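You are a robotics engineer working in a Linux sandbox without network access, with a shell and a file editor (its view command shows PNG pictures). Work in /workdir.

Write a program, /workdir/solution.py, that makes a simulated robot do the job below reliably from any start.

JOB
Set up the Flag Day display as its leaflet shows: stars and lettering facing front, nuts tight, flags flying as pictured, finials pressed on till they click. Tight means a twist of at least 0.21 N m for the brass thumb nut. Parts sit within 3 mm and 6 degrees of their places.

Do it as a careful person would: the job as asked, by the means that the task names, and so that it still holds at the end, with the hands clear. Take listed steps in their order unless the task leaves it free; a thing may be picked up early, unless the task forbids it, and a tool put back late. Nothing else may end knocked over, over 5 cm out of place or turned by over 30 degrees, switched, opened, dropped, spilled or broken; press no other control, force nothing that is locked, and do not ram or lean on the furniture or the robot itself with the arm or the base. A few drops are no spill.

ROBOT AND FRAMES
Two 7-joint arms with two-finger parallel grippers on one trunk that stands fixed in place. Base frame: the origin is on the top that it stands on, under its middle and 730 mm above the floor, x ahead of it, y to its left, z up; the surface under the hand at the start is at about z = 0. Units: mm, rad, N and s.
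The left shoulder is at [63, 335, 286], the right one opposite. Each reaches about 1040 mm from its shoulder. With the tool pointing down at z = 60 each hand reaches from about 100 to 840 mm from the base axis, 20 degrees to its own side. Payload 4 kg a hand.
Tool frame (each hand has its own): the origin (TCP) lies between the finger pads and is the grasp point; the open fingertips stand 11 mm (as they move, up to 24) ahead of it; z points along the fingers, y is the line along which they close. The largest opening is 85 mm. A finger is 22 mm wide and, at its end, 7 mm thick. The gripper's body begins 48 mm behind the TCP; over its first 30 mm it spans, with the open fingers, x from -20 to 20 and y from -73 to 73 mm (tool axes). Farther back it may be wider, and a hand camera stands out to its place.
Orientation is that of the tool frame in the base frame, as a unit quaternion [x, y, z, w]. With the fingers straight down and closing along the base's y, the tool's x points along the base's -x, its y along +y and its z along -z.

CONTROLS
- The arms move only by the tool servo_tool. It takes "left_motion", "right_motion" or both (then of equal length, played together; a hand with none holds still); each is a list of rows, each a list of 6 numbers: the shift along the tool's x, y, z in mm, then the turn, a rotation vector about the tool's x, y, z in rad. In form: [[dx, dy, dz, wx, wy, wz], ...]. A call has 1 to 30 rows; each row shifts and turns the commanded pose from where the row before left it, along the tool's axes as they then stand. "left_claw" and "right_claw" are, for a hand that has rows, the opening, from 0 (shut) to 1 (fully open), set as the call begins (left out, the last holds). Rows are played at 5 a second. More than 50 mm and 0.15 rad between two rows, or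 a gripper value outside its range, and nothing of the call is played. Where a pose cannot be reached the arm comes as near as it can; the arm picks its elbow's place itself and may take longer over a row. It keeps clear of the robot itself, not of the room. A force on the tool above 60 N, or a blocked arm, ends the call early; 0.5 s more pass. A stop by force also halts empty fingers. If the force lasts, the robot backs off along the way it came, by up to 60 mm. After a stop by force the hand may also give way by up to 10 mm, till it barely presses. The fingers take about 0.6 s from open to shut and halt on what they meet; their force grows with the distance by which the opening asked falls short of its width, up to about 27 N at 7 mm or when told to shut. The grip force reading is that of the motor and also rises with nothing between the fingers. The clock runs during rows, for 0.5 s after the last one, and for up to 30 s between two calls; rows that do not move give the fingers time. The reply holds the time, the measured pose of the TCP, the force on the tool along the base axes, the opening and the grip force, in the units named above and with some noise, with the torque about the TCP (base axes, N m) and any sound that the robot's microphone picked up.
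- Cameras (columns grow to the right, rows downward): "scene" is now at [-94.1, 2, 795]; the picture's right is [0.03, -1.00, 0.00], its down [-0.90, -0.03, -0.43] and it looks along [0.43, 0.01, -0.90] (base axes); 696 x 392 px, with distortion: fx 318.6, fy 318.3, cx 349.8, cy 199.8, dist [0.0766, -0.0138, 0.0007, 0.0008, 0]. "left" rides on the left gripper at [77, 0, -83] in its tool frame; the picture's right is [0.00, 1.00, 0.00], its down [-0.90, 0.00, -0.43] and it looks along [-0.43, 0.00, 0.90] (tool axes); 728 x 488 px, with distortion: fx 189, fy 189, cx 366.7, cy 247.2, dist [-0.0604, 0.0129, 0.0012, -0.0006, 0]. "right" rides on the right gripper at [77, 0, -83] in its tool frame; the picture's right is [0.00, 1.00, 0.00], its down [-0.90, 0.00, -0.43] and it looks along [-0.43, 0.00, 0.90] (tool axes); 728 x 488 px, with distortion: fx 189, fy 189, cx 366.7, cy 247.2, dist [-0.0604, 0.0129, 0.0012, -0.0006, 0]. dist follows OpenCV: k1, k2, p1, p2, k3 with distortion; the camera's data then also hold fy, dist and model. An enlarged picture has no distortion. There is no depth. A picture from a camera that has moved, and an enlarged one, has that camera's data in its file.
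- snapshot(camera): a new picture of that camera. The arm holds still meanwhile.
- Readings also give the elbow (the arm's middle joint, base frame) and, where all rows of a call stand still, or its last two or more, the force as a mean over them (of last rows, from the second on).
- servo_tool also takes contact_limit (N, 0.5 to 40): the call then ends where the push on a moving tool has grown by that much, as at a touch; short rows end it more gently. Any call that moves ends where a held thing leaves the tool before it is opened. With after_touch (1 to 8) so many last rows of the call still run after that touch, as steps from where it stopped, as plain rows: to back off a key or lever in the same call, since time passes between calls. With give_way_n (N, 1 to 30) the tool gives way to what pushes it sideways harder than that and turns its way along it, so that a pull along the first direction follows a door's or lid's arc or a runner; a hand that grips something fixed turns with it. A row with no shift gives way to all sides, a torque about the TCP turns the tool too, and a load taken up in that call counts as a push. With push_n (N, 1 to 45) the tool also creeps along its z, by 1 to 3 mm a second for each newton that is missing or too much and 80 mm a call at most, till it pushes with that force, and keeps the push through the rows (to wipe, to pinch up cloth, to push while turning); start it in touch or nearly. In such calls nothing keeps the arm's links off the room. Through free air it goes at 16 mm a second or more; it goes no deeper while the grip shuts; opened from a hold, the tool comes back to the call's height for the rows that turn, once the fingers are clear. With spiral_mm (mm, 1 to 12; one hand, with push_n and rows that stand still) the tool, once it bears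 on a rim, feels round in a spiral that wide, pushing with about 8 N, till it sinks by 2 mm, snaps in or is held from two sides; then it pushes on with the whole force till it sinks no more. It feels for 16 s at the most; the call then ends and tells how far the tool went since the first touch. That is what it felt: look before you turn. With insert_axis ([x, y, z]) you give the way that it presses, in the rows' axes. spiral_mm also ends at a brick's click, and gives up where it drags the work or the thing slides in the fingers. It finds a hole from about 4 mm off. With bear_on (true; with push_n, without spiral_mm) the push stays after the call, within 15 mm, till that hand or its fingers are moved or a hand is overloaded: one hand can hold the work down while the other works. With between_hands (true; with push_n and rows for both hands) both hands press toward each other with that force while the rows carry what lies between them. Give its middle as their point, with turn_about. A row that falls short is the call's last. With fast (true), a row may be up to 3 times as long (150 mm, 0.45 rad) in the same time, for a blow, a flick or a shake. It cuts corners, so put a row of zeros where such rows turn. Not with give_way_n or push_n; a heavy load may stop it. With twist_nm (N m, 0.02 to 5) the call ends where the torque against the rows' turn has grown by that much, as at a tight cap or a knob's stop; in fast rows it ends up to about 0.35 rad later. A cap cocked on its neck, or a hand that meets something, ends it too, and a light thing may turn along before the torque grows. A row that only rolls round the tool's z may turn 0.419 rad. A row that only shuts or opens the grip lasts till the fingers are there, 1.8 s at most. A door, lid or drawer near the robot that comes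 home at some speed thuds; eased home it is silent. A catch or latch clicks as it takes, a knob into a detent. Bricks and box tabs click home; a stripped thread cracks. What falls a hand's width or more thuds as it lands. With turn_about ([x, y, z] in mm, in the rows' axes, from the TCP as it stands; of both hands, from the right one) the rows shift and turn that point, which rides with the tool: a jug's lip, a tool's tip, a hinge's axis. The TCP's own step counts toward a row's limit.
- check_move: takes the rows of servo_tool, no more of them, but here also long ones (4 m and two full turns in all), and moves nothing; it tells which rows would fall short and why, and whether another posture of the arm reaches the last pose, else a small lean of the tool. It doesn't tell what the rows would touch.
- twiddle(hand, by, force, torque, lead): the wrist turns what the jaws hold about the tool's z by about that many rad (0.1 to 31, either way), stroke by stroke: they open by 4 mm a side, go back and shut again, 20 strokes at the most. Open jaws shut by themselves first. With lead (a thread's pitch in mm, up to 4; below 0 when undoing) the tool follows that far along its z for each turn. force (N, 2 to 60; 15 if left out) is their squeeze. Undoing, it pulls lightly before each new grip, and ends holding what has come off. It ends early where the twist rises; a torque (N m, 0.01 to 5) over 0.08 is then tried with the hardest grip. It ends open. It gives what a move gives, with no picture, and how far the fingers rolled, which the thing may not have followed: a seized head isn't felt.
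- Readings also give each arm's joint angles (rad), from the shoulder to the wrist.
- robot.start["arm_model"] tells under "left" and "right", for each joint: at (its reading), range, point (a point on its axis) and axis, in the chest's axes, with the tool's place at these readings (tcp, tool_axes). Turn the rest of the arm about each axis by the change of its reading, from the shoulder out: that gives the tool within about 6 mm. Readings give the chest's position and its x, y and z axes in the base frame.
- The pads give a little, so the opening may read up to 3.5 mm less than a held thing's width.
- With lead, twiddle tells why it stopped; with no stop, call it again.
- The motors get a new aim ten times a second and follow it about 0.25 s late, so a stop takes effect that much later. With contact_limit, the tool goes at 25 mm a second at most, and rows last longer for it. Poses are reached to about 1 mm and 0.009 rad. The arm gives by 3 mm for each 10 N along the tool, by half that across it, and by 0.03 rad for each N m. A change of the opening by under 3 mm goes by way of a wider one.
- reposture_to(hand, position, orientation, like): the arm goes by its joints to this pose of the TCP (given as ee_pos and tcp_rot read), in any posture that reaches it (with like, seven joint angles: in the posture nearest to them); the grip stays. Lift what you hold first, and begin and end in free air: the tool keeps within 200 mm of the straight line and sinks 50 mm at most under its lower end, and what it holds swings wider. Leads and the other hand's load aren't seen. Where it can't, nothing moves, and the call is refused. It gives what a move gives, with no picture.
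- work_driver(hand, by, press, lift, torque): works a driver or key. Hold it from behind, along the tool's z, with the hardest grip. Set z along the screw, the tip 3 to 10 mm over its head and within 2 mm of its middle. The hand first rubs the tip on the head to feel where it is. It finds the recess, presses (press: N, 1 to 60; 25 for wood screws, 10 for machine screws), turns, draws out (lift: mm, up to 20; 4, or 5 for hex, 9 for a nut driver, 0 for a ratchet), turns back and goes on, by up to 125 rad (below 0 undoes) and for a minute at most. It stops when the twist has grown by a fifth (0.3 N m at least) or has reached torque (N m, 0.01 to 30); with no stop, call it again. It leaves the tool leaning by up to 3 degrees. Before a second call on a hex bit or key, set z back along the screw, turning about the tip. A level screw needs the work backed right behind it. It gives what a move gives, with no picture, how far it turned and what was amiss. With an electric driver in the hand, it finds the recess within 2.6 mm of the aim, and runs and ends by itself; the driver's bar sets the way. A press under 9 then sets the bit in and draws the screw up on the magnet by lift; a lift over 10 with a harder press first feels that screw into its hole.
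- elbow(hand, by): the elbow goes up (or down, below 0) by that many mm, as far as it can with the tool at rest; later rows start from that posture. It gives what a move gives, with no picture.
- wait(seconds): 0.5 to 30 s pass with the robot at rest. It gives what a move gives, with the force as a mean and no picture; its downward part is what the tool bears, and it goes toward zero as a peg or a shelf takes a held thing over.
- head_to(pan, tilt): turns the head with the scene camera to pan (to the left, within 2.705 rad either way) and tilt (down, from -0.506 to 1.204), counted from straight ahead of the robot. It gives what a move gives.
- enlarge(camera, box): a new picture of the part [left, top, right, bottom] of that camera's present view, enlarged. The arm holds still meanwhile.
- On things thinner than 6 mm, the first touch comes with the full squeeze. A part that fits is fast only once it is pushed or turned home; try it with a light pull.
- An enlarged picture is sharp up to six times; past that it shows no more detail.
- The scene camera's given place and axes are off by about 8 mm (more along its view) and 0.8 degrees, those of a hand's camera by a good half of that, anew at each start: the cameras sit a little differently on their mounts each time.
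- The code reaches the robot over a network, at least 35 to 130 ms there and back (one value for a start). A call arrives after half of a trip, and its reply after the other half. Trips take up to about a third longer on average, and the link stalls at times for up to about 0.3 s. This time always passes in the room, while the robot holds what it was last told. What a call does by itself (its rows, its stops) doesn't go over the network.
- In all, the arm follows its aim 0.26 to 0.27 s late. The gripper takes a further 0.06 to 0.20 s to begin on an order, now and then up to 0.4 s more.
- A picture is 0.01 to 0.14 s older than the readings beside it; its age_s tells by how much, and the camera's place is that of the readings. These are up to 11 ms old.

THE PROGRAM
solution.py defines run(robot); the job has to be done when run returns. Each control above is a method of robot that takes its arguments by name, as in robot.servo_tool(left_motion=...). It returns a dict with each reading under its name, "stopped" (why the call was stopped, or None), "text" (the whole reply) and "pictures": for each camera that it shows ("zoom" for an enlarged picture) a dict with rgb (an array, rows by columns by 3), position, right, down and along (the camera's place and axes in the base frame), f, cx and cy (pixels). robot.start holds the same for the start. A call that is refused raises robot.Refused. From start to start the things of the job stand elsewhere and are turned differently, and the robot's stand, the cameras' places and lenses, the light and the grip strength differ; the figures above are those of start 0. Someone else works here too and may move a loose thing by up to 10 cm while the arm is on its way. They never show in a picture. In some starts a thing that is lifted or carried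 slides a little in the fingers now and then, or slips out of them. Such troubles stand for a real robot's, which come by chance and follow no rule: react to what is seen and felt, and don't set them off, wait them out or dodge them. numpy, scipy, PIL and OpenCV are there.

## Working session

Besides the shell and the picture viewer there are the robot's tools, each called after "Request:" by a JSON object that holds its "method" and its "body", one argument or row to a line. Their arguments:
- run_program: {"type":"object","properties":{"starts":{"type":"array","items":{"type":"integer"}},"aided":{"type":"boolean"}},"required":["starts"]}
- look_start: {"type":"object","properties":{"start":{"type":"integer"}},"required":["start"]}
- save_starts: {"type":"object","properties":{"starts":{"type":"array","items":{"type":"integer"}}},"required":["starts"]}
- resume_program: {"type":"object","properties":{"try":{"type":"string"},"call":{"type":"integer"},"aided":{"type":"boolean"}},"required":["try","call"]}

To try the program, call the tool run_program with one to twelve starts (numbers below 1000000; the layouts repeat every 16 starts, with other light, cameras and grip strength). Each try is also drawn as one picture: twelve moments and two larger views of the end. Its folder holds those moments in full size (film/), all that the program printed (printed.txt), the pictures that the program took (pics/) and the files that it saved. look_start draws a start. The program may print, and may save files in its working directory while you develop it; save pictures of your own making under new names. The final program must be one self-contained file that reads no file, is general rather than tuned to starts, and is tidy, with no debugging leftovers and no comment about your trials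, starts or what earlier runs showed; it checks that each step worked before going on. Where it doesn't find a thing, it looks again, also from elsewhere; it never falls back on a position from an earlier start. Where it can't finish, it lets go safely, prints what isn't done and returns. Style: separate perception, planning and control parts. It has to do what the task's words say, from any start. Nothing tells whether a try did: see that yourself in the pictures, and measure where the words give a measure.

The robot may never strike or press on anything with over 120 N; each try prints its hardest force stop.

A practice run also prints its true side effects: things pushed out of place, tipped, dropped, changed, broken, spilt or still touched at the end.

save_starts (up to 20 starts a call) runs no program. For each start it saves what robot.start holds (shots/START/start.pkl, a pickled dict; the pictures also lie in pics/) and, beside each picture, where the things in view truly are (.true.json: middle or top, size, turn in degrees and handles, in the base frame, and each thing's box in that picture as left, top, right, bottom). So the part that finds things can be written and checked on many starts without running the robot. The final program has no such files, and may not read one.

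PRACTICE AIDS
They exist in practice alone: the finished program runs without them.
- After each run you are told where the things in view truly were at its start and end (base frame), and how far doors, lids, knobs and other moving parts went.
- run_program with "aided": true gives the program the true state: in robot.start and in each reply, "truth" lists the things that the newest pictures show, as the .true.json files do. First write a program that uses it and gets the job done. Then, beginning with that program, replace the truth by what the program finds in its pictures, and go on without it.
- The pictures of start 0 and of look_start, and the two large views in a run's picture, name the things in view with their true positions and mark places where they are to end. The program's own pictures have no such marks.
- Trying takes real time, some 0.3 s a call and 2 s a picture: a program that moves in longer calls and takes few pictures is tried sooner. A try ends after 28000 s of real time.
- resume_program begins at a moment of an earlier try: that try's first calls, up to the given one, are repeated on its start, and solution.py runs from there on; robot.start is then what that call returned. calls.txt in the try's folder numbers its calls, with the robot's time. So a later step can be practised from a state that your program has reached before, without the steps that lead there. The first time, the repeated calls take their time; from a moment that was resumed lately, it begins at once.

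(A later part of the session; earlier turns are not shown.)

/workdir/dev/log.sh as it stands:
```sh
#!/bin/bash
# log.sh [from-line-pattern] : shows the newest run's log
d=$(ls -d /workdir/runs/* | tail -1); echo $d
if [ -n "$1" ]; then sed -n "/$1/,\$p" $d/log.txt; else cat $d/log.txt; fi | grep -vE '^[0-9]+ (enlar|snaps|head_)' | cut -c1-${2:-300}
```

```bash
cd /workdir; dev/log.sh "" 200 | grep -vE "^[0-9]+ (repos|servo  |servo .claw|servo .lim: [346])"
```

```text
/workdir/runs/027_start0
# checkpoint 222
* plan left red flag right 0.80 <-0.00 12.18 162.59 | 180.00 30.00 90.00>
* pick left red flag <206.72 -362.23 10.06 | 0.00 2.00 -65.50> fit[sup 0.93/0.92 n 98 v [ 1.36 -1.75  0.  ] mr [-10.5   0.6   0. ] sd [0.09 1.76 0.  ]] @o001
* in hand fit[sup 0.99/0.99 n 145 v [1.41 0.3  0.03] mr [ 3.5 12.2  0.1] sd [1.64 0.1  0.5 ]] @o002
* base fit[sup 0.98/0.92 n 223 v [-0.65  0.43  0.  ] mr [ 0.   0.  -1.7] sd [0.05 0.04 0.  ]] @o003
# checkpoint 234
* enter [0.0, 0.0] <-0.69 0.08 20.40 | -0.03 0.13 0.04>
* home <-0.52 0.30 -0.31 | -0.05 0.16 0.02>
* flag fit[sup 0.99/0.86 n 118 v [-0.52 -0.   -1.88] mr [ 4.1 -1.7  0. ] sd [0.07 0.4  1.4 ]] <-0.49 0.06 -1.88 | 0.23 -0.10 1.50> 0.99 @o004
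  truth {'name': 'red-staffed tin flag', 'centre': [364.0, 32.0, 81.0], 'size': [82.0, 8.0, 150.0], 'yaw': 80.0, 'tilt': 46, 'foot_top_z': [-1.0, 162.0]}
  truth {'name': 'red-staffed tin flag', 'centre': [324.0, -170.0, 81.0], 'size': [82.0, 8.0, 150.0], 'yaw': -100.0, 'tilt': 46, 'foot_top_z': [-1.0, 162.0]}
# checkpoint 241
* plan finial of the left red flag right 0.40 <-12.17 0.00 28.59 | 180.00 30.00 180.00>
* pick finial of the left red flag <183.90 -48.42 0.00 | 0.00 0.00 -90.00> fit[sup 0.98/0.67 n 100 v [ 0.59 -0.75  0.  ] mr [0. 0. 0.] sd [0.03 0.08 0.  ]] @o005
* in hand fit[sup 0.63/0.46 n 92 v [0.38 0.55 0.58] mr [-12.  -33.3   0.1] sd [0.74 0.05 0.27]] @o006
* base fit[sup 0.97/0.88 n 103 v [0.14 0.01 0.  ] mr [4.4 5.1 0. ] sd [0.11 0.38 0.  ]] @o007
# checkpoint 253
* enter [0.0, 0.0] <-0.55 0.49 11.49 | -0.21 -0.15 0.10>
* enter [0.47, -0.45] <-0.82 -0.56 11.55 | -0.28 -0.31 0.15>
* in hand fit[sup 0.71/0.58 n 105 v [ 1.39 -0.12  1.  ] mr [ 0.5 37.2 -0.1] sd [0.59 0.04 0.23]] @o008
* base fit[sup 0.97/0.95 n 111 v [-0.08 -0.01  0.  ] mr [-1.5 -2.1  0. ] sd [0.11 0.39 0.  ]] @o009
* enter [0.0, 0.0] <-0.33 -0.74 10.96 | -0.02 0.26 -0.29>
* enter [0.37, 0.57] <0.19 0.19 10.90 | -0.05 0.12 -0.24>
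* enter [-0.43, 0.78] <-1.30 0.61 11.01 | -0.05 0.12 -0.24>
* enter [1.14, -0.08] <1.18 -0.73 11.01 | -0.05 0.12 -0.24>
* enter [0.27, 1.19] <-0.21 0.10 10.96 | -0.02 0.26 -0.29>
* enter [0.7, 1.51] <0.05 1.49 11.00 | -0.05 0.12 -0.24>
* enter [1.35, 1.04] <0.41 1.09 11.00 | -0.05 0.12 -0.24>
* enter [1.63, 0.58] <1.70 0.84 10.99 | -0.05 0.12 -0.24>
* in hand fit[sup 0.77/0.67 n 112 v [0.2  0.07 0.91] mr [ 2.4 12.9 -0. ] sd [0.62 0.04 0.2 ]] @o010
* base fit[sup 0.97/0.97 n 114 v [-0.05 -0.01  0.  ] mr [1.6 4.9 0. ] sd [0.11 0.39 0.  ]] @o011
* enter [0.0, 0.0] <-0.21 0.96 10.93 | 0.15 -0.13 -0.12>
* enter [0.1, -0.68] <0.19 0.05 10.87 | 0.15 -0.13 -0.12>
* enter [-0.36, -0.96] <0.06 -0.99 10.71 | 0.29 -0.13 -0.07>
* enter [-0.88, -0.61] <-0.43 -0.85 10.70 | 0.29 -0.13 -0.07>
* enter [-0.95, -0.08] <-1.41 -0.21 10.96 | 0.19 -0.12 -0.11>
* enter [0.95, -0.01] <-0.48 -0.34 10.83 | 0.19 -0.12 -0.11>
* enter [1.17, 0.06] <1.88 0.12 11.14 | 0.19 -0.12 -0.11>
* enter [0.85, 0.27] <1.19 0.64 10.81 | 0.29 -0.13 -0.07>
* enter [1.01, -0.75] <2.41 -0.75 10.95 | 0.29 -0.13 -0.07>
* enter [0.87, -0.74] <2.27 -0.30 10.93 | 0.29 -0.13 -0.07>
* enter [0.56, -0.77] <2.15 -0.43 10.91 | 0.29 -0.13 -0.07>
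* enter [0.44, -0.78] <1.72 -0.51 10.98 | 0.29 -0.13 -0.07>
* enter [-1.43, 0.61] <-0.50 0.43 11.03 | 0.15 -0.13 -0.12>
* enter [0.34, -0.76] <0.58 -0.64 10.94 | 0.29 -0.13 -0.07>
* setback while seating: the finial of the left red flag does not go in
283 servo {lim: 10.0} 5r[-9.7 0.05 -16.41] r t571 p[369.1 93.5 194.2] F[-0.2 0.2 -0.5] w15.7 g27 
* in hand fit[sup 0.71/0.52 n 106 v [-0.75 -0.04  0.37] mr [ 0.1 -0.9 -0. ] sd [0.67 0.05 0.22]] @o012
* base fit[sup 0.97/0.95 n 125 v [0.02 0.04 0.  ] mr [-10.9  -2.4   0. ] sd [0.11 0.38 0.  ]] @o013
# checkpoint 286
* enter [0.0, 0.0] <0.28 0.24 11.23 | 0.04 0.19 0.23>
* enter [-0.54, -0.52] <-1.19 -0.77 11.23 | 0.04 0.19 0.23>
* in hand fit[sup 0.75/0.63 n 110 v [0.88 0.06 0.84] mr [ 2.1  7.9 -0.1] sd [0.61 0.04 0.2 ]] @o014
* base fit[sup 0.98/0.98 n 114 v [-0.15 -0.03  0.  ] mr [-0.9 -0.4  0. ] sd [0.12 0.39 0.  ]] @o015
* enter [0.0, 0.0] <0.64 0.01 10.82 | 0.07 0.07 0.20>
* enter [-0.72, -0.0] <-0.48 -0.62 10.88 | 0.07 0.07 0.20>
* enter [-0.49, 0.6] <-0.09 0.18 11.07 | 0.07 0.07 0.20>
* enter [-0.92, 1.06] <-0.82 2.13 10.94 | 0.07 0.07 0.20>
* enter [-0.68, 0.79] <0.16 1.79 10.87 | 0.07 0.07 0.20>
* enter [-1.17, 0.43] <-0.11 1.18 10.77 | 0.07 0.07 0.20>
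* enter [-1.47, -0.05] <-0.65 0.17 5.40 | 0.07 0.07 0.20>
299 servo {lim: 11.0} 14r[3.69 -0.01 8.88] r t598 p[361.7 72.0 174.6] F[0.4 5.6 7.6] w15.7 g27  heard=snap
* pressed 11.00 <-0.25 -0.29 0.31 | 0.35 -0.33 0.28>
* inspect finial of the left red flag <370.21 51.82 150.64 | -45.01 11.70 -0.57> fit[sup 0.84/0.77 n 95 v [-0.36  0.61 -0.41] mr [-5.   6.4  0. ] sd [0.49 0.07 0.46]] @o016
  truth {'name': 'gilt finial', 'centre': [370.0, 65.0, 164.0], 'size': [16.0, 16.0, 34.0], 'yaw': -111.0, 'tilt': 46, 'foot_top_z': [145.0, 182.0]}
# checkpoint 302
* plan finial of the right red flag right 0.23 <-3.30 0.00 28.85 | 180.00 15.00 180.00>
* pick finial of the right red flag <201.54 -90.97 0.00 | 0.00 0.00 -120.00> fit[sup 0.98/0.94 n 92 v [ 0.5  -0.86  0.  ] mr [0. 0. 0.] sd [0.04 0.05 0.  ]] @o017
* in hand fit[sup 0.53/0.38 n 75 v [ 1.32  0.47 -0.11] mr [ 4.1 37.8 -0.1] sd [0.81 0.05 0.67]] @o018
* base fit[sup 0.79/0.67 n 48 v [0.04 0.03 0.  ] mr [-15.9  -0.9   0. ] sd [0.08 0.39 0.  ]] @o019
# checkpoint 315
* enter [0.0, 0.0] <-0.81 0.33 4.79 | 0.17 0.32 0.08>
318 servo {lim: 11.0} 13r[2.8 0.04 9.08] r t644 p[320.9 -209.9 170.2] F[0.8 -0.4 0.5] w15.6 g27  row 13 (right) TOUCH heard=snap
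* pressed 11.00 <0.02 0.65 -0.95 | 0.19 0.37 -0.02>
* inspect finial of the right red flag <319.77 -189.99 151.82 | -45.95 -0.63 168.46> fit[sup 0.75/0.57 n 53 v [-0.1   0.21 -1.67] mr [-8.  -2.4  0. ] sd [0.53 0.1  0.74]] @o020
  truth {'name': 'gilt finial', 'centre': [319.0, -202.0, 164.0], 'size': [16.0, 16.0, 34.0], 'yaw': 117.0, 'tilt': 46, 'foot_top_z': [144.0, 183.0]}
# checkpoint 321
* plan finial of the left blue flag right 0.05 <-0.00 0.00 27.35 | 180.00 0.00 180.00>
* pick finial of the left blue flag <220.41 72.97 0.00 | 0.00 0.00 -105.00> fit[sup 0.92/0.73 n 76 v [ 0.01 -0.47  0.  ] mr [0. 0. 0.] sd [0.04 0.05 0.  ]] @o021
* in hand fit[sup 0.52/0.31 n 62 v [ 1.22  0.45 -0.84] mr [-7.4 12.5 -0.1] sd [0.77 0.06 1.02]] @o022
* base fit[sup 0.78/0.70 n 53 v [ 0.02 -0.15  0.  ] mr [18.9 -0.2  0. ] sd [0.4  0.15 0.  ]] @o023
# checkpoint 334
* enter [0.0, 0.0] <-0.11 -0.00 9.42 | 0.22 -0.02 -0.19>
* enter [0.66, 0.0] <0.98 0.03 4.99 | 0.22 -0.02 -0.19>
338 servo {lim: 11.0} 13r[0.77 -0.07 9.49] r t686 p[381.5 14.4 228.0] F[0.8 3.8 8.6] w15.6 g27 
* pressed 11.00 <-1.51 0.38 -0.01 | 0.35 0.33 -0.12>
339 servo {lim: 18.0} 2r[-0.0 -0.0 0.0] r t687 p[381.5 14.4 228.0] F[1.3 3.5 8.6] w15.6 g26 
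* pressed 18.00 <-1.51 0.38 -0.01 | 0.35 0.33 -0.12>
343 servo {lim: 22.0} 29r[0.27 0.25 22.0] r t698 p[383.9 21.9 256.2] F[0.3 1.2 1.6] w0.0 g19  row 29 (right) TOUCH heard=snap
* inspect finial of the left blue flag <378.02 0.22 203.07 | 0.15 -23.96 -105.54> fit[sup 0.00/0.00 n 0 v [0.18 0.46 2.25] mr [-9.   4.1  0. ] sd [0.6 0.6 4. ]] @o024
  truth {'name': 'gilt finial', 'centre': [372.0, 9.0, 218.0], 'size': [16.0, 16.0, 34.0], 'yaw': -155.0, 'tilt': 24, 'foot_top_z': [198.0, 238.0]}
  truth {'name': 'gilt finial', 'centre': [369.0, 65.0, 163.0], 'size': [16.0, 16.0, 34.0], 'yaw': -108.0, 'tilt': 46, 'foot_top_z': [145.0, 181.0]}
* SETBACK the finial of the left blue flag is not seen in its place
348 servo {lim: 10.0} 9r[-0.49 -0.46 -39.99] r t704 p[389.4 52.4 330.4] F[-0.4 0.2 -0.6] w26.0 g0  right hand out of reach approached as far as the arm can=row 6 (row 6: joint 6 at its end (1 is at th
# checkpoint 348
* seen nut <487.87 -168.47 -0.00 | 0.00 0.00 24.61> fit[sup 0.90/0.80 n 18 v [-0.32  0.22  0.  ] mr [ 0.   0.  10.7] sd [0.47 0.49 0.  ]]
* seen finial <206.79 5.77 -0.00 | 0.00 0.00 0.00> fit[sup 0.90/0.75 n 26 v [-0.17 -0.3   0.  ] mr [0. 0. 0.] sd [0.51 0.32 0.  ]]
* seen finial <230.89 -44.25 0.00 | 0.00 0.00 0.00> fit[sup 0.93/0.89 n 27 v [ 0.11 -0.2   0.  ] mr [0. 0. 0.] sd [0.47 0.4  0.  ]]
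* seen nut <488.17 -167.97 -0.00 | 0.00 0.00 1.38> fit[sup 0.88/0.75 n 15 v [-0.16 -0.9   0.  ] mr [ 0.   0.  24.2] sd [0.63 0.78 0.  ]]
* seen finial <207.01 5.84 -0.00 | 0.00 0.00 0.00> fit[sup 0.87/0.75 n 26 v [-0.6  -0.22  0.  ] mr [0. 0. 0.] sd [0.56 0.39 0.  ]]
* seen nut <487.40 -168.88 -0.00 | 0.00 0.00 -4.73> fit[sup 0.86/0.75 n 18 v [-0.84 -0.06  0.  ] mr [  0.    0.  -82.5] sd [0.36 0.36 0.  ]]
* seen finial <231.98 -44.32 0.00 | 0.00 0.00 0.00> fit[sup 1.00/1.00 n 24 v [-2.09 -1.33  0.  ] mr [0. 0. 0.] sd [0.84 0.35 0.  ]]
* seen finial <206.25 6.03 0.00 | 0.00 0.00 0.00> fit[sup 0.90/0.80 n 26 v [-0.44 -0.39  0.  ] mr [0. 0. 0.] sd [0.33 0.41 0.  ]]
* seen finial <230.39 -44.31 0.00 | 0.00 0.00 0.00> fit[sup 0.97/0.89 n 28 v [-0.24 -0.22  0.  ] mr [0. 0. 0.] sd [0.32 0.42 0.  ]]
* seen finial <206.35 5.98 0.00 | 0.00 0.00 0.00> fit[sup 0.93/0.67 n 27 v [-0.23  0.09  0.  ] mr [0. 0. 0.] sd [0.23 0.3  0.  ]]
* seen finial <230.44 -44.16 0.00 | 0.00 0.00 0.00> fit[sup 0.97/0.88 n 37 v [-0.07  0.51  0.  ] mr [0. 0. 0.] sd [0.24 0.25 0.  ]]
* seen nut <487.02 -168.32 -0.00 | 0.00 0.00 -1.84> fit[sup 0.86/0.75 n 25 v [-0.4   1.48  0.  ] mr [  0.   0. -32.] sd [0.22 0.23 0.  ]]
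* seen finial <229.98 -44.63 0.00 | 0.00 0.00 0.00> fit[sup 0.95/0.83 n 18 v [-0.06 -1.21  0.  ] mr [0. 0. 0.] sd [0.22 0.37 0.  ]]
* seen finial <230.76 -44.28 0.00 | 0.00 0.00 0.00> fit[sup 0.89/0.67 n 25 v [-0.37 -0.13  0.  ] mr [0. 0. 0.] sd [0.25 0.17 0.  ]]
* seen finial <206.78 5.74 0.00 | 0.00 0.00 0.00> fit[sup 0.93/0.75 n 26 v [-0.27  0.05  0.  ] mr [0. 0. 0.] sd [0.27 0.17 0.  ]]
* seen finial <230.85 -44.17 0.00 | 0.00 0.00 0.00> fit[sup 0.94/0.92 n 33 v [-0.44 -0.37  0.  ] mr [0. 0. 0.] sd [0.19 0.15 0.  ]]
* seen finial <206.84 5.82 0.00 | 0.00 0.00 0.00> fit[sup 0.93/0.67 n 27 v [-0.39  0.03  0.  ] mr [0. 0. 0.] sd [0.25 0.16 0.  ]]
* seen nut <488.00 -168.95 -0.00 | 0.00 0.00 6.31> fit[sup 0.93/0.67 n 27 v [-0.16 -0.13  0.  ] mr [  0.    0.  110.1] sd [0.24 0.23 0.  ]]
* seen finial <230.57 -44.71 0.00 | 0.00 0.00 0.00> fit[sup 0.93/0.80 n 26 v [-0.18 -0.2   0.  ] mr [0. 0. 0.] sd [0.3  0.22 0.  ]]
* seen finial <206.46 5.36 0.00 | 0.00 0.00 0.00> fit[sup 0.97/0.75 n 28 v [-0.71  0.4   0.  ] mr [0. 0. 0.] sd [0.36 0.26 0.  ]]
* seen finial <230.05 -44.19 0.00 | 0.00 0.00 0.00> fit[sup 0.89/0.83 n 25 v [ 0.34 -1.73  0.  ] mr [0. 0. 0.] sd [0.16 0.24 0.  ]]
* seen finial <206.17 5.95 0.00 | 0.00 0.00 0.00> fit[sup 0.93/0.80 n 26 v [ 0.03 -0.07  0.  ] mr [0. 0. 0.] sd [0.18 0.2  0.  ]]
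* seen finial <206.26 5.03 0.00 | 0.00 0.00 0.00> fit[sup 0.86/0.70 n 24 v [-0.28  0.19  0.  ] mr [0. 0. 0.] sd [0.25 0.32 0.  ]]
* seen finial <230.50 -44.93 0.00 | 0.00 0.00 0.00> fit[sup 0.93/0.80 n 27 v [-0.11  0.36  0.  ] mr [0. 0. 0.] sd [0.23 0.26 0.  ]]
* seen nut <488.41 -167.85 0.00 | 0.00 0.00 19.50> fit[sup 0.91/0.83 n 20 v [1.25 0.9  0.  ] mr [  0.    0.  -78.6] sd [0.39 0.35 0.  ]]
* plan finial of the right blue flag right 0.06 <-0.00 0.00 27.35 | 180.00 0.00 180.00>
* pick finial of the right blue flag <206.54 5.54 0.00 | 0.00 0.00 -120.00> fit[sup 0.89/0.67 n 73 v [-0.31 -0.77  0.  ] mr [0. 0. 0.] sd [0.05 0.05 0.  ]] @o025
* in hand fit[sup 0.53/0.28 n 65 v [ 0.35  0.46 -0.5 ] mr [-5.1  6.6 -0. ] sd [0.74 0.08 1.  ]] @o026
* base fit[sup 0.78/0.68 n 47 v [0.08 0.06 0.  ] mr [-27.9   1.4   0. ] sd [0.1  0.39 0.  ]] @o027
# checkpoint 406
* enter [0.0, 0.0] <-0.55 0.26 9.56 | -0.05 0.28 -0.07>
* enter [0.67, -0.33] <0.12 0.19 5.26 | -0.05 0.28 -0.07>
410 servo {lim: 11.0} 13r[0.74 0.28 9.5] r t813 p[346.9 -157.2 228.1] F[-0.3 -2.8 7.0] w15.4 g27 
* pressed 11.00 <-1.10 -0.11 -0.23 | -0.06 0.40 -0.04>
411 servo {lim: 18.0} 2r[0.0 -0.0 0.0] r t814 p[346.9 -157.2 228.1] F[-1.3 -3.6 6.9] w15.4 g27 
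* pressed 18.00 <-1.10 -0.11 -0.23 | -0.06 0.40 -0.04>
415 servo {lim: 22.0} 29r[0.76 -0.08 21.99] r t825 p[344.9 -168.6 256.0] F[0.7 -0.5 2.2] w0.0 g20  row 28 (right) TOUCH heard=snap
* inspect finial of the right blue flag <346.82 -146.52 202.95 | -24.05 -0.34 171.21> fit[sup 0.48/0.23 n 30 v [ 0.18  0.82 -2.  ] mr [ -5.9 -14.3   0. ] sd [0.48 0.13 1.24]] @o028
  truth {'name': 'gilt finial', 'centre': [347.0, -154.0, 218.0], 'size': [16.0, 16.0, 34.0], 'yaw': 102.0, 'tilt': 24, 'foot_top_z': [198.0, 238.0]}
  truth {'name': 'gilt finial', 'centre': [320.0, -202.0, 164.0], 'size': [16.0, 16.0, 34.0], 'yaw': 118.0, 'tilt': 46, 'foot_top_z': [144.0, 183.0]}
# checkpoint 418
* plan finial of the white flag right 0.08 <-6.30 0.00 28.85 | 180.00 15.00 180.00>
* pick finial of the white flag <230.10 -44.52 0.00 | 0.00 0.00 -120.00> fit[sup 0.98/0.93 n 92 v [ 0.28 -0.84  0.  ] mr [0. 0. 0.] sd [0.04 0.05 0.  ]] @o029
* in hand fit[sup 0.59/0.47 n 79 v [ 0.99  0.38 -0.16] mr [-7.8  9.4  0. ] sd [0.87 0.06 0.61]] @o030
* base fit[sup 1.00/1.00 n 115 v [-0.02  0.18  0.  ] mr [-24.8  -1.    0. ] sd [0.39 0.07 0.  ]] @o031
# checkpoint 431
* enter [0.0, 0.0] <0.03 0.47 4.14 | 0.04 0.07 -0.12>
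434 servo {lim: 11.0} 13r[2.54 -0.07 9.15] r t860 p[378.9 -73.3 260.8] F[-0.3 -0.3 10.3] w15.5 g27  heard=snap
* pressed 11.00 <0.05 0.53 -0.57 | -0.06 0.15 -0.05>
* inspect finial of the white flag <376.89 -81.10 233.56 | -1.42 1.94 -99.25> fit[sup 0.79/0.62 n 79 v [ 0.13  0.19 -0.19] mr [ -4.5 -11.5   0. ] sd [0.5  0.09 0.66]] @o032
  truth {'name': 'gilt finial', 'centre': [373.0, 9.0, 218.0], 'size': [16.0, 16.0, 34.0], 'yaw': -156.0, 'tilt': 24, 'foot_top_z': [198.0, 238.0]}
  truth {'name': 'gilt finial', 'centre': [347.0, -154.0, 218.0], 'size': [16.0, 16.0, 34.0], 'yaw': 103.0, 'tilt': 24, 'foot_top_z': [198.0, 238.0]}
  truth {'name': 'gilt finial', 'centre': [377.0, -81.0, 250.0], 'size': [16.0, 16.0, 34.0], 'yaw': -129.0, 'tilt': 2, 'foot_top_z': [233.0, 268.0]}
# checkpoint 437
* seen nut <487.62 -169.22 -0.00 | 0.00 0.00 11.01> fit[sup 0.89/0.85 n 32 v [-0.18  0.32  0.  ] mr [  0.    0.  -17.3] sd [0.17 0.19 0.  ]]
* seen nut <487.35 -169.02 -0.00 | 0.00 0.00 -4.94> fit[sup 0.81/0.67 n 17 v [-0.75  0.38  0.  ] mr [  0.    0.  -86.3] sd [0.35 0.37 0.  ]]
* seen nut <486.92 -168.30 -0.00 | 0.00 0.00 -0.42> fit[sup 0.83/0.62 n 24 v [-0.39  1.51  0.  ] mr [ 0.   0.  -7.3] sd [0.22 0.23 0.  ]]
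* seen nut <487.72 -168.77 -0.00 | 0.00 0.00 22.11> fit[sup 0.91/0.80 n 30 v [0.06 0.1  0.  ] mr [  0.    0.  176.5] sd [0.19 0.16 0.  ]]
* seen nut <488.05 -168.96 -0.00 | 0.00 0.00 6.73> fit[sup 0.93/0.67 n 27 v [-0.11  0.27  0.  ] mr [  0.    0.  117.4] sd [0.24 0.23 0.  ]]
* seen nut <487.14 -168.04 -0.00 | 0.00 0.00 23.04> fit[sup 0.75/0.33 n 15 v [-0.41  0.91  0.  ] mr [  0.    0.  -16.8] sd [0.41 0.46 0.  ]]
* seen nut <488.26 -167.91 -0.00 | 0.00 0.00 23.34> fit[sup 0.91/0.83 n 20 v [1.18 0.81 0.  ] mr [  0.    0.  -11.5] sd [0.38 0.37 0.  ]]
* SETBACK no part for the finial of the left blue flag is in sight
# checkpoint 491
* seen nut <487.70 -169.26 -0.00 | 0.00 0.00 24.71> fit[sup 0.89/0.82 n 31 v [-0.12  0.42  0.  ] mr [ 0.   0.  12.3] sd [0.15 0.16 0.  ]]
* seen nut <487.53 -169.07 -0.00 | 0.00 0.00 -5.44> fit[sup 0.81/0.67 n 17 v [-0.92  0.33  0.  ] mr [  0.    0.  -94.9] sd [0.34 0.36 0.  ]]
* seen nut <486.79 -168.11 -0.00 | 0.00 0.00 25.05> fit[sup 0.83/0.67 n 24 v [-0.51  1.52  0.  ] mr [ 0.   0.  18.4] sd [0.21 0.23 0.  ]]
* seen nut <487.59 -168.66 -0.00 | 0.00 0.00 23.14> fit[sup 0.85/0.70 n 28 v [0.01 0.13 0.  ] mr [  0.    0.  194.5] sd [0.19 0.16 0.  ]]
* seen nut <487.97 -168.99 -0.00 | 0.00 0.00 5.06> fit[sup 0.93/0.67 n 27 v [-0.21  0.03  0.  ] mr [ 0.   0.  88.3] sd [0.24 0.23 0.  ]]
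* seen nut <487.80 -167.64 -0.00 | 0.00 0.00 23.84> fit[sup 0.80/0.50 n 16 v [-0.03  1.32  0.  ] mr [ 0.   0.  -2.7] sd [0.4  0.45 0.  ]]
* seen nut <488.65 -167.80 -0.00 | 0.00 0.00 27.07> fit[sup 0.91/0.67 n 20 v [1.25 0.86 0.  ] mr [ 0.   0.  53.6] sd [0.38 0.35 0.  ]]
* SETBACK no part for the finial of the left blue flag is in sight
# checkpoint 544
* seen nut <487.71 -169.34 -0.00 | 0.00 0.00 4.77> fit[sup 0.94/0.91 n 34 v [-0.13  0.44  0.  ] mr [   0.     0.  -126.2] sd [0.16 0.18 0.  ]]
* seen nut <487.51 -168.82 -0.00 | 0.00 0.00 -5.03> fit[sup 0.86/0.75 n 18 v [-0.97  0.39  0.  ] mr [  0.    0.  -87.8] sd [0.35 0.36 0.  ]]
* seen nut <487.18 -168.06 -0.00 | 0.00 0.00 25.75> fit[sup 0.86/0.75 n 25 v [-0.9   1.05  0.  ] mr [ 0.   0.  30.6] sd [0.22 0.23 0.  ]]
* seen nut <488.20 -168.70 -0.00 | 0.00 0.00 23.97> fit[sup 0.85/0.70 n 28 v [0.05 0.17 0.  ] mr [  0.    0.  208.9] sd [0.19 0.16 0.  ]]
* seen nut <488.07 -169.03 -0.00 | 0.00 0.00 -2.03> fit[sup 0.97/0.83 n 28 v [-0.25 -0.07  0.  ] mr [  0.    0.  -35.4] sd [0.24 0.23 0.  ]]
* seen nut <487.48 -168.04 -0.00 | 0.00 0.00 22.04> fit[sup 0.75/0.33 n 15 v [-0.2   1.48  0.  ] mr [  0.    0.  -34.2] sd [0.43 0.5  0.  ]]
* seen nut <488.68 -168.13 -0.00 | 0.00 0.00 21.73> fit[sup 0.86/0.67 n 19 v [0.91 0.66 0.  ] mr [  0.    0.  -39.7] sd [0.38 0.35 0.  ]]
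* SETBACK no part for the finial of the left blue flag is in sight
# checkpoint 597
* seen nut <487.76 -169.35 -0.00 | 0.00 0.00 26.04> fit[sup 0.92/0.86 n 33 v [-0.05  0.47  0.  ] mr [ 0.   0.  35.6] sd [0.15 0.16 0.  ]]
* seen nut <487.42 -168.80 -0.00 | 0.00 0.00 -4.82> fit[sup 0.86/0.75 n 18 v [-0.63  0.48  0.  ] mr [  0.    0.  -84.1] sd [0.35 0.33 0.  ]]
* seen nut <486.61 -168.35 -0.00 | 0.00 0.00 25.03> fit[sup 0.83/0.67 n 24 v [-0.5   1.42  0.  ] mr [ 0.  0. 18.] sd [0.21 0.23 0.  ]]
* seen nut <487.85 -168.95 -0.00 | 0.00 0.00 22.65> fit[sup 0.88/0.70 n 29 v [0.08 0.07 0.  ] mr [  0.    0.  185.9] sd [0.2  0.16 0.  ]]
* seen nut <488.01 -169.11 -0.00 | 0.00 0.00 -1.75> fit[sup 0.97/0.83 n 28 v [-0.34 -0.1   0.  ] mr [  0.    0.  -30.6] sd [0.23 0.23 0.  ]]
* seen nut <488.49 -167.91 -0.00 | 0.00 0.00 24.32> fit[sup 0.86/0.67 n 19 v [1.15 0.7  0.  ] mr [0.  0.  5.5] sd [0.38 0.36 0.  ]]
* SETBACK no part for the finial of the left blue flag is in sight
# checkpoint 650
* seen nut <487.62 -169.24 -0.00 | 0.00 0.00 3.99> fit[sup 0.97/0.91 n 35 v [-0.1   0.43  0.  ] mr [   0.     0.  -139.8] sd [0.16 0.18 0.  ]]
* seen nut <487.31 -168.98 -0.00 | 0.00 0.00 -6.42> fit[sup 0.86/0.67 n 18 v [-0.7   0.21  0.  ] mr [   0.     0.  -112.1] sd [0.35 0.36 0.  ]]
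* seen nut <487.06 -168.07 -0.00 | 0.00 0.00 25.67> fit[sup 0.86/0.75 n 25 v [-0.45  1.47  0.  ] mr [ 0.   0.  29.1] sd [0.22 0.23 0.  ]]
* seen nut <487.94 -168.81 -0.00 | 0.00 0.00 -4.19> fit[sup 0.79/0.67 n 26 v [0.01 0.12 0.  ] mr [  0.    0.  -73.2] sd [0.21 0.16 0.  ]]
* seen nut <487.79 -169.04 -0.00 | 0.00 0.00 5.02> fit[sup 0.93/0.67 n 27 v [0.13 0.01 0.  ] mr [ 0.   0.  87.7] sd [0.24 0.23 0.  ]]
* seen nut <487.22 -167.89 -0.00 | 0.00 0.00 18.45> fit[sup 0.80/0.40 n 16 v [-0.2   1.55  0.  ] mr [  0.    0.  112.6] sd [0.41 0.53 0.  ]]
* seen nut <488.30 -167.71 -0.00 | 0.00 0.00 24.11> fit[sup 0.95/0.83 n 21 v [1.18 0.87 0.  ] mr [0.  0.  1.9] sd [0.37 0.34 0.  ]]
* SETBACK no part for the finial of the left blue flag is in sight
# checkpoint 703
* seen nut <487.53 -169.23 -0.00 | 0.00 0.00 25.56> fit[sup 0.94/0.85 n 34 v [-0.16  0.46  0.  ] mr [ 0.   0.  27.2] sd [0.15 0.15 0.  ]]
* seen nut <487.10 -169.03 -0.00 | 0.00 0.00 -6.61> fit[sup 0.81/0.67 n 17 v [-0.85 -0.14  0.  ] mr [   0.     0.  -115.4] sd [0.36 0.36 0.  ]]
* seen nut <486.95 -168.23 -0.00 | 0.00 0.00 25.30> fit[sup 0.83/0.67 n 24 v [-0.5   1.54  0.  ] mr [ 0.   0.  22.7] sd [0.22 0.23 0.  ]]
* seen nut <488.08 -168.76 -0.00 | 0.00 0.00 23.05> fit[sup 0.85/0.70 n 28 v [0.06 0.05 0.  ] mr [  0.    0.  192.9] sd [0.19 0.16 0.  ]]
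* seen nut <487.89 -169.00 -0.00 | 0.00 0.00 0.19> fit[sup 0.93/0.67 n 27 v [-0.04 -0.08  0.  ] mr [0.  0.  3.3] sd [0.23 0.23 0.  ]]
* seen nut <488.60 -167.62 -0.00 | 0.00 0.00 26.56> fit[sup 0.91/0.67 n 20 v [1.13 0.88 0.  ] mr [ 0.   0.  44.7] sd [0.4  0.35 0.  ]]
* SETBACK no part for the finial of the left blue flag is in sight
Traceback (most recent call last):
  File "solution.py", line 2141, in run
    _N[0] = int(RESUME.split('_')[-1][:-4]); experiment(_restore(spy, RESUME))
                                             ~~~~~~~~~~^^^^^^^^^^^^^^^^^^^^^^^
  File "solution.py", line 2152, in experiment
    job.do_all()
    ~~~~~~~~~~^^
  File "solution.py", line 2035, in do_all
    self.persist(lambda: self.do_one_of(todo))
    ~~~~~~~~~~~~^^^^^^^^^^^^^^^^^^^^^^^^^^^^^^
  File "solution.py", line 2001, in persist
    return action()
  File "solution.py", line 2035, in <lambda>
    self.persist(lambda: self.do_one_of(todo))
                         ~~~~~~~~~~~~~~^^^^^^
  File "solution.py", line 2017, in do_one_of
    raise Setback(f"no part for the {steps[0].name} is in sight")
<run_path>.Setback: no part for the finial of the left blue flag is in sight
END real 1303 s
```

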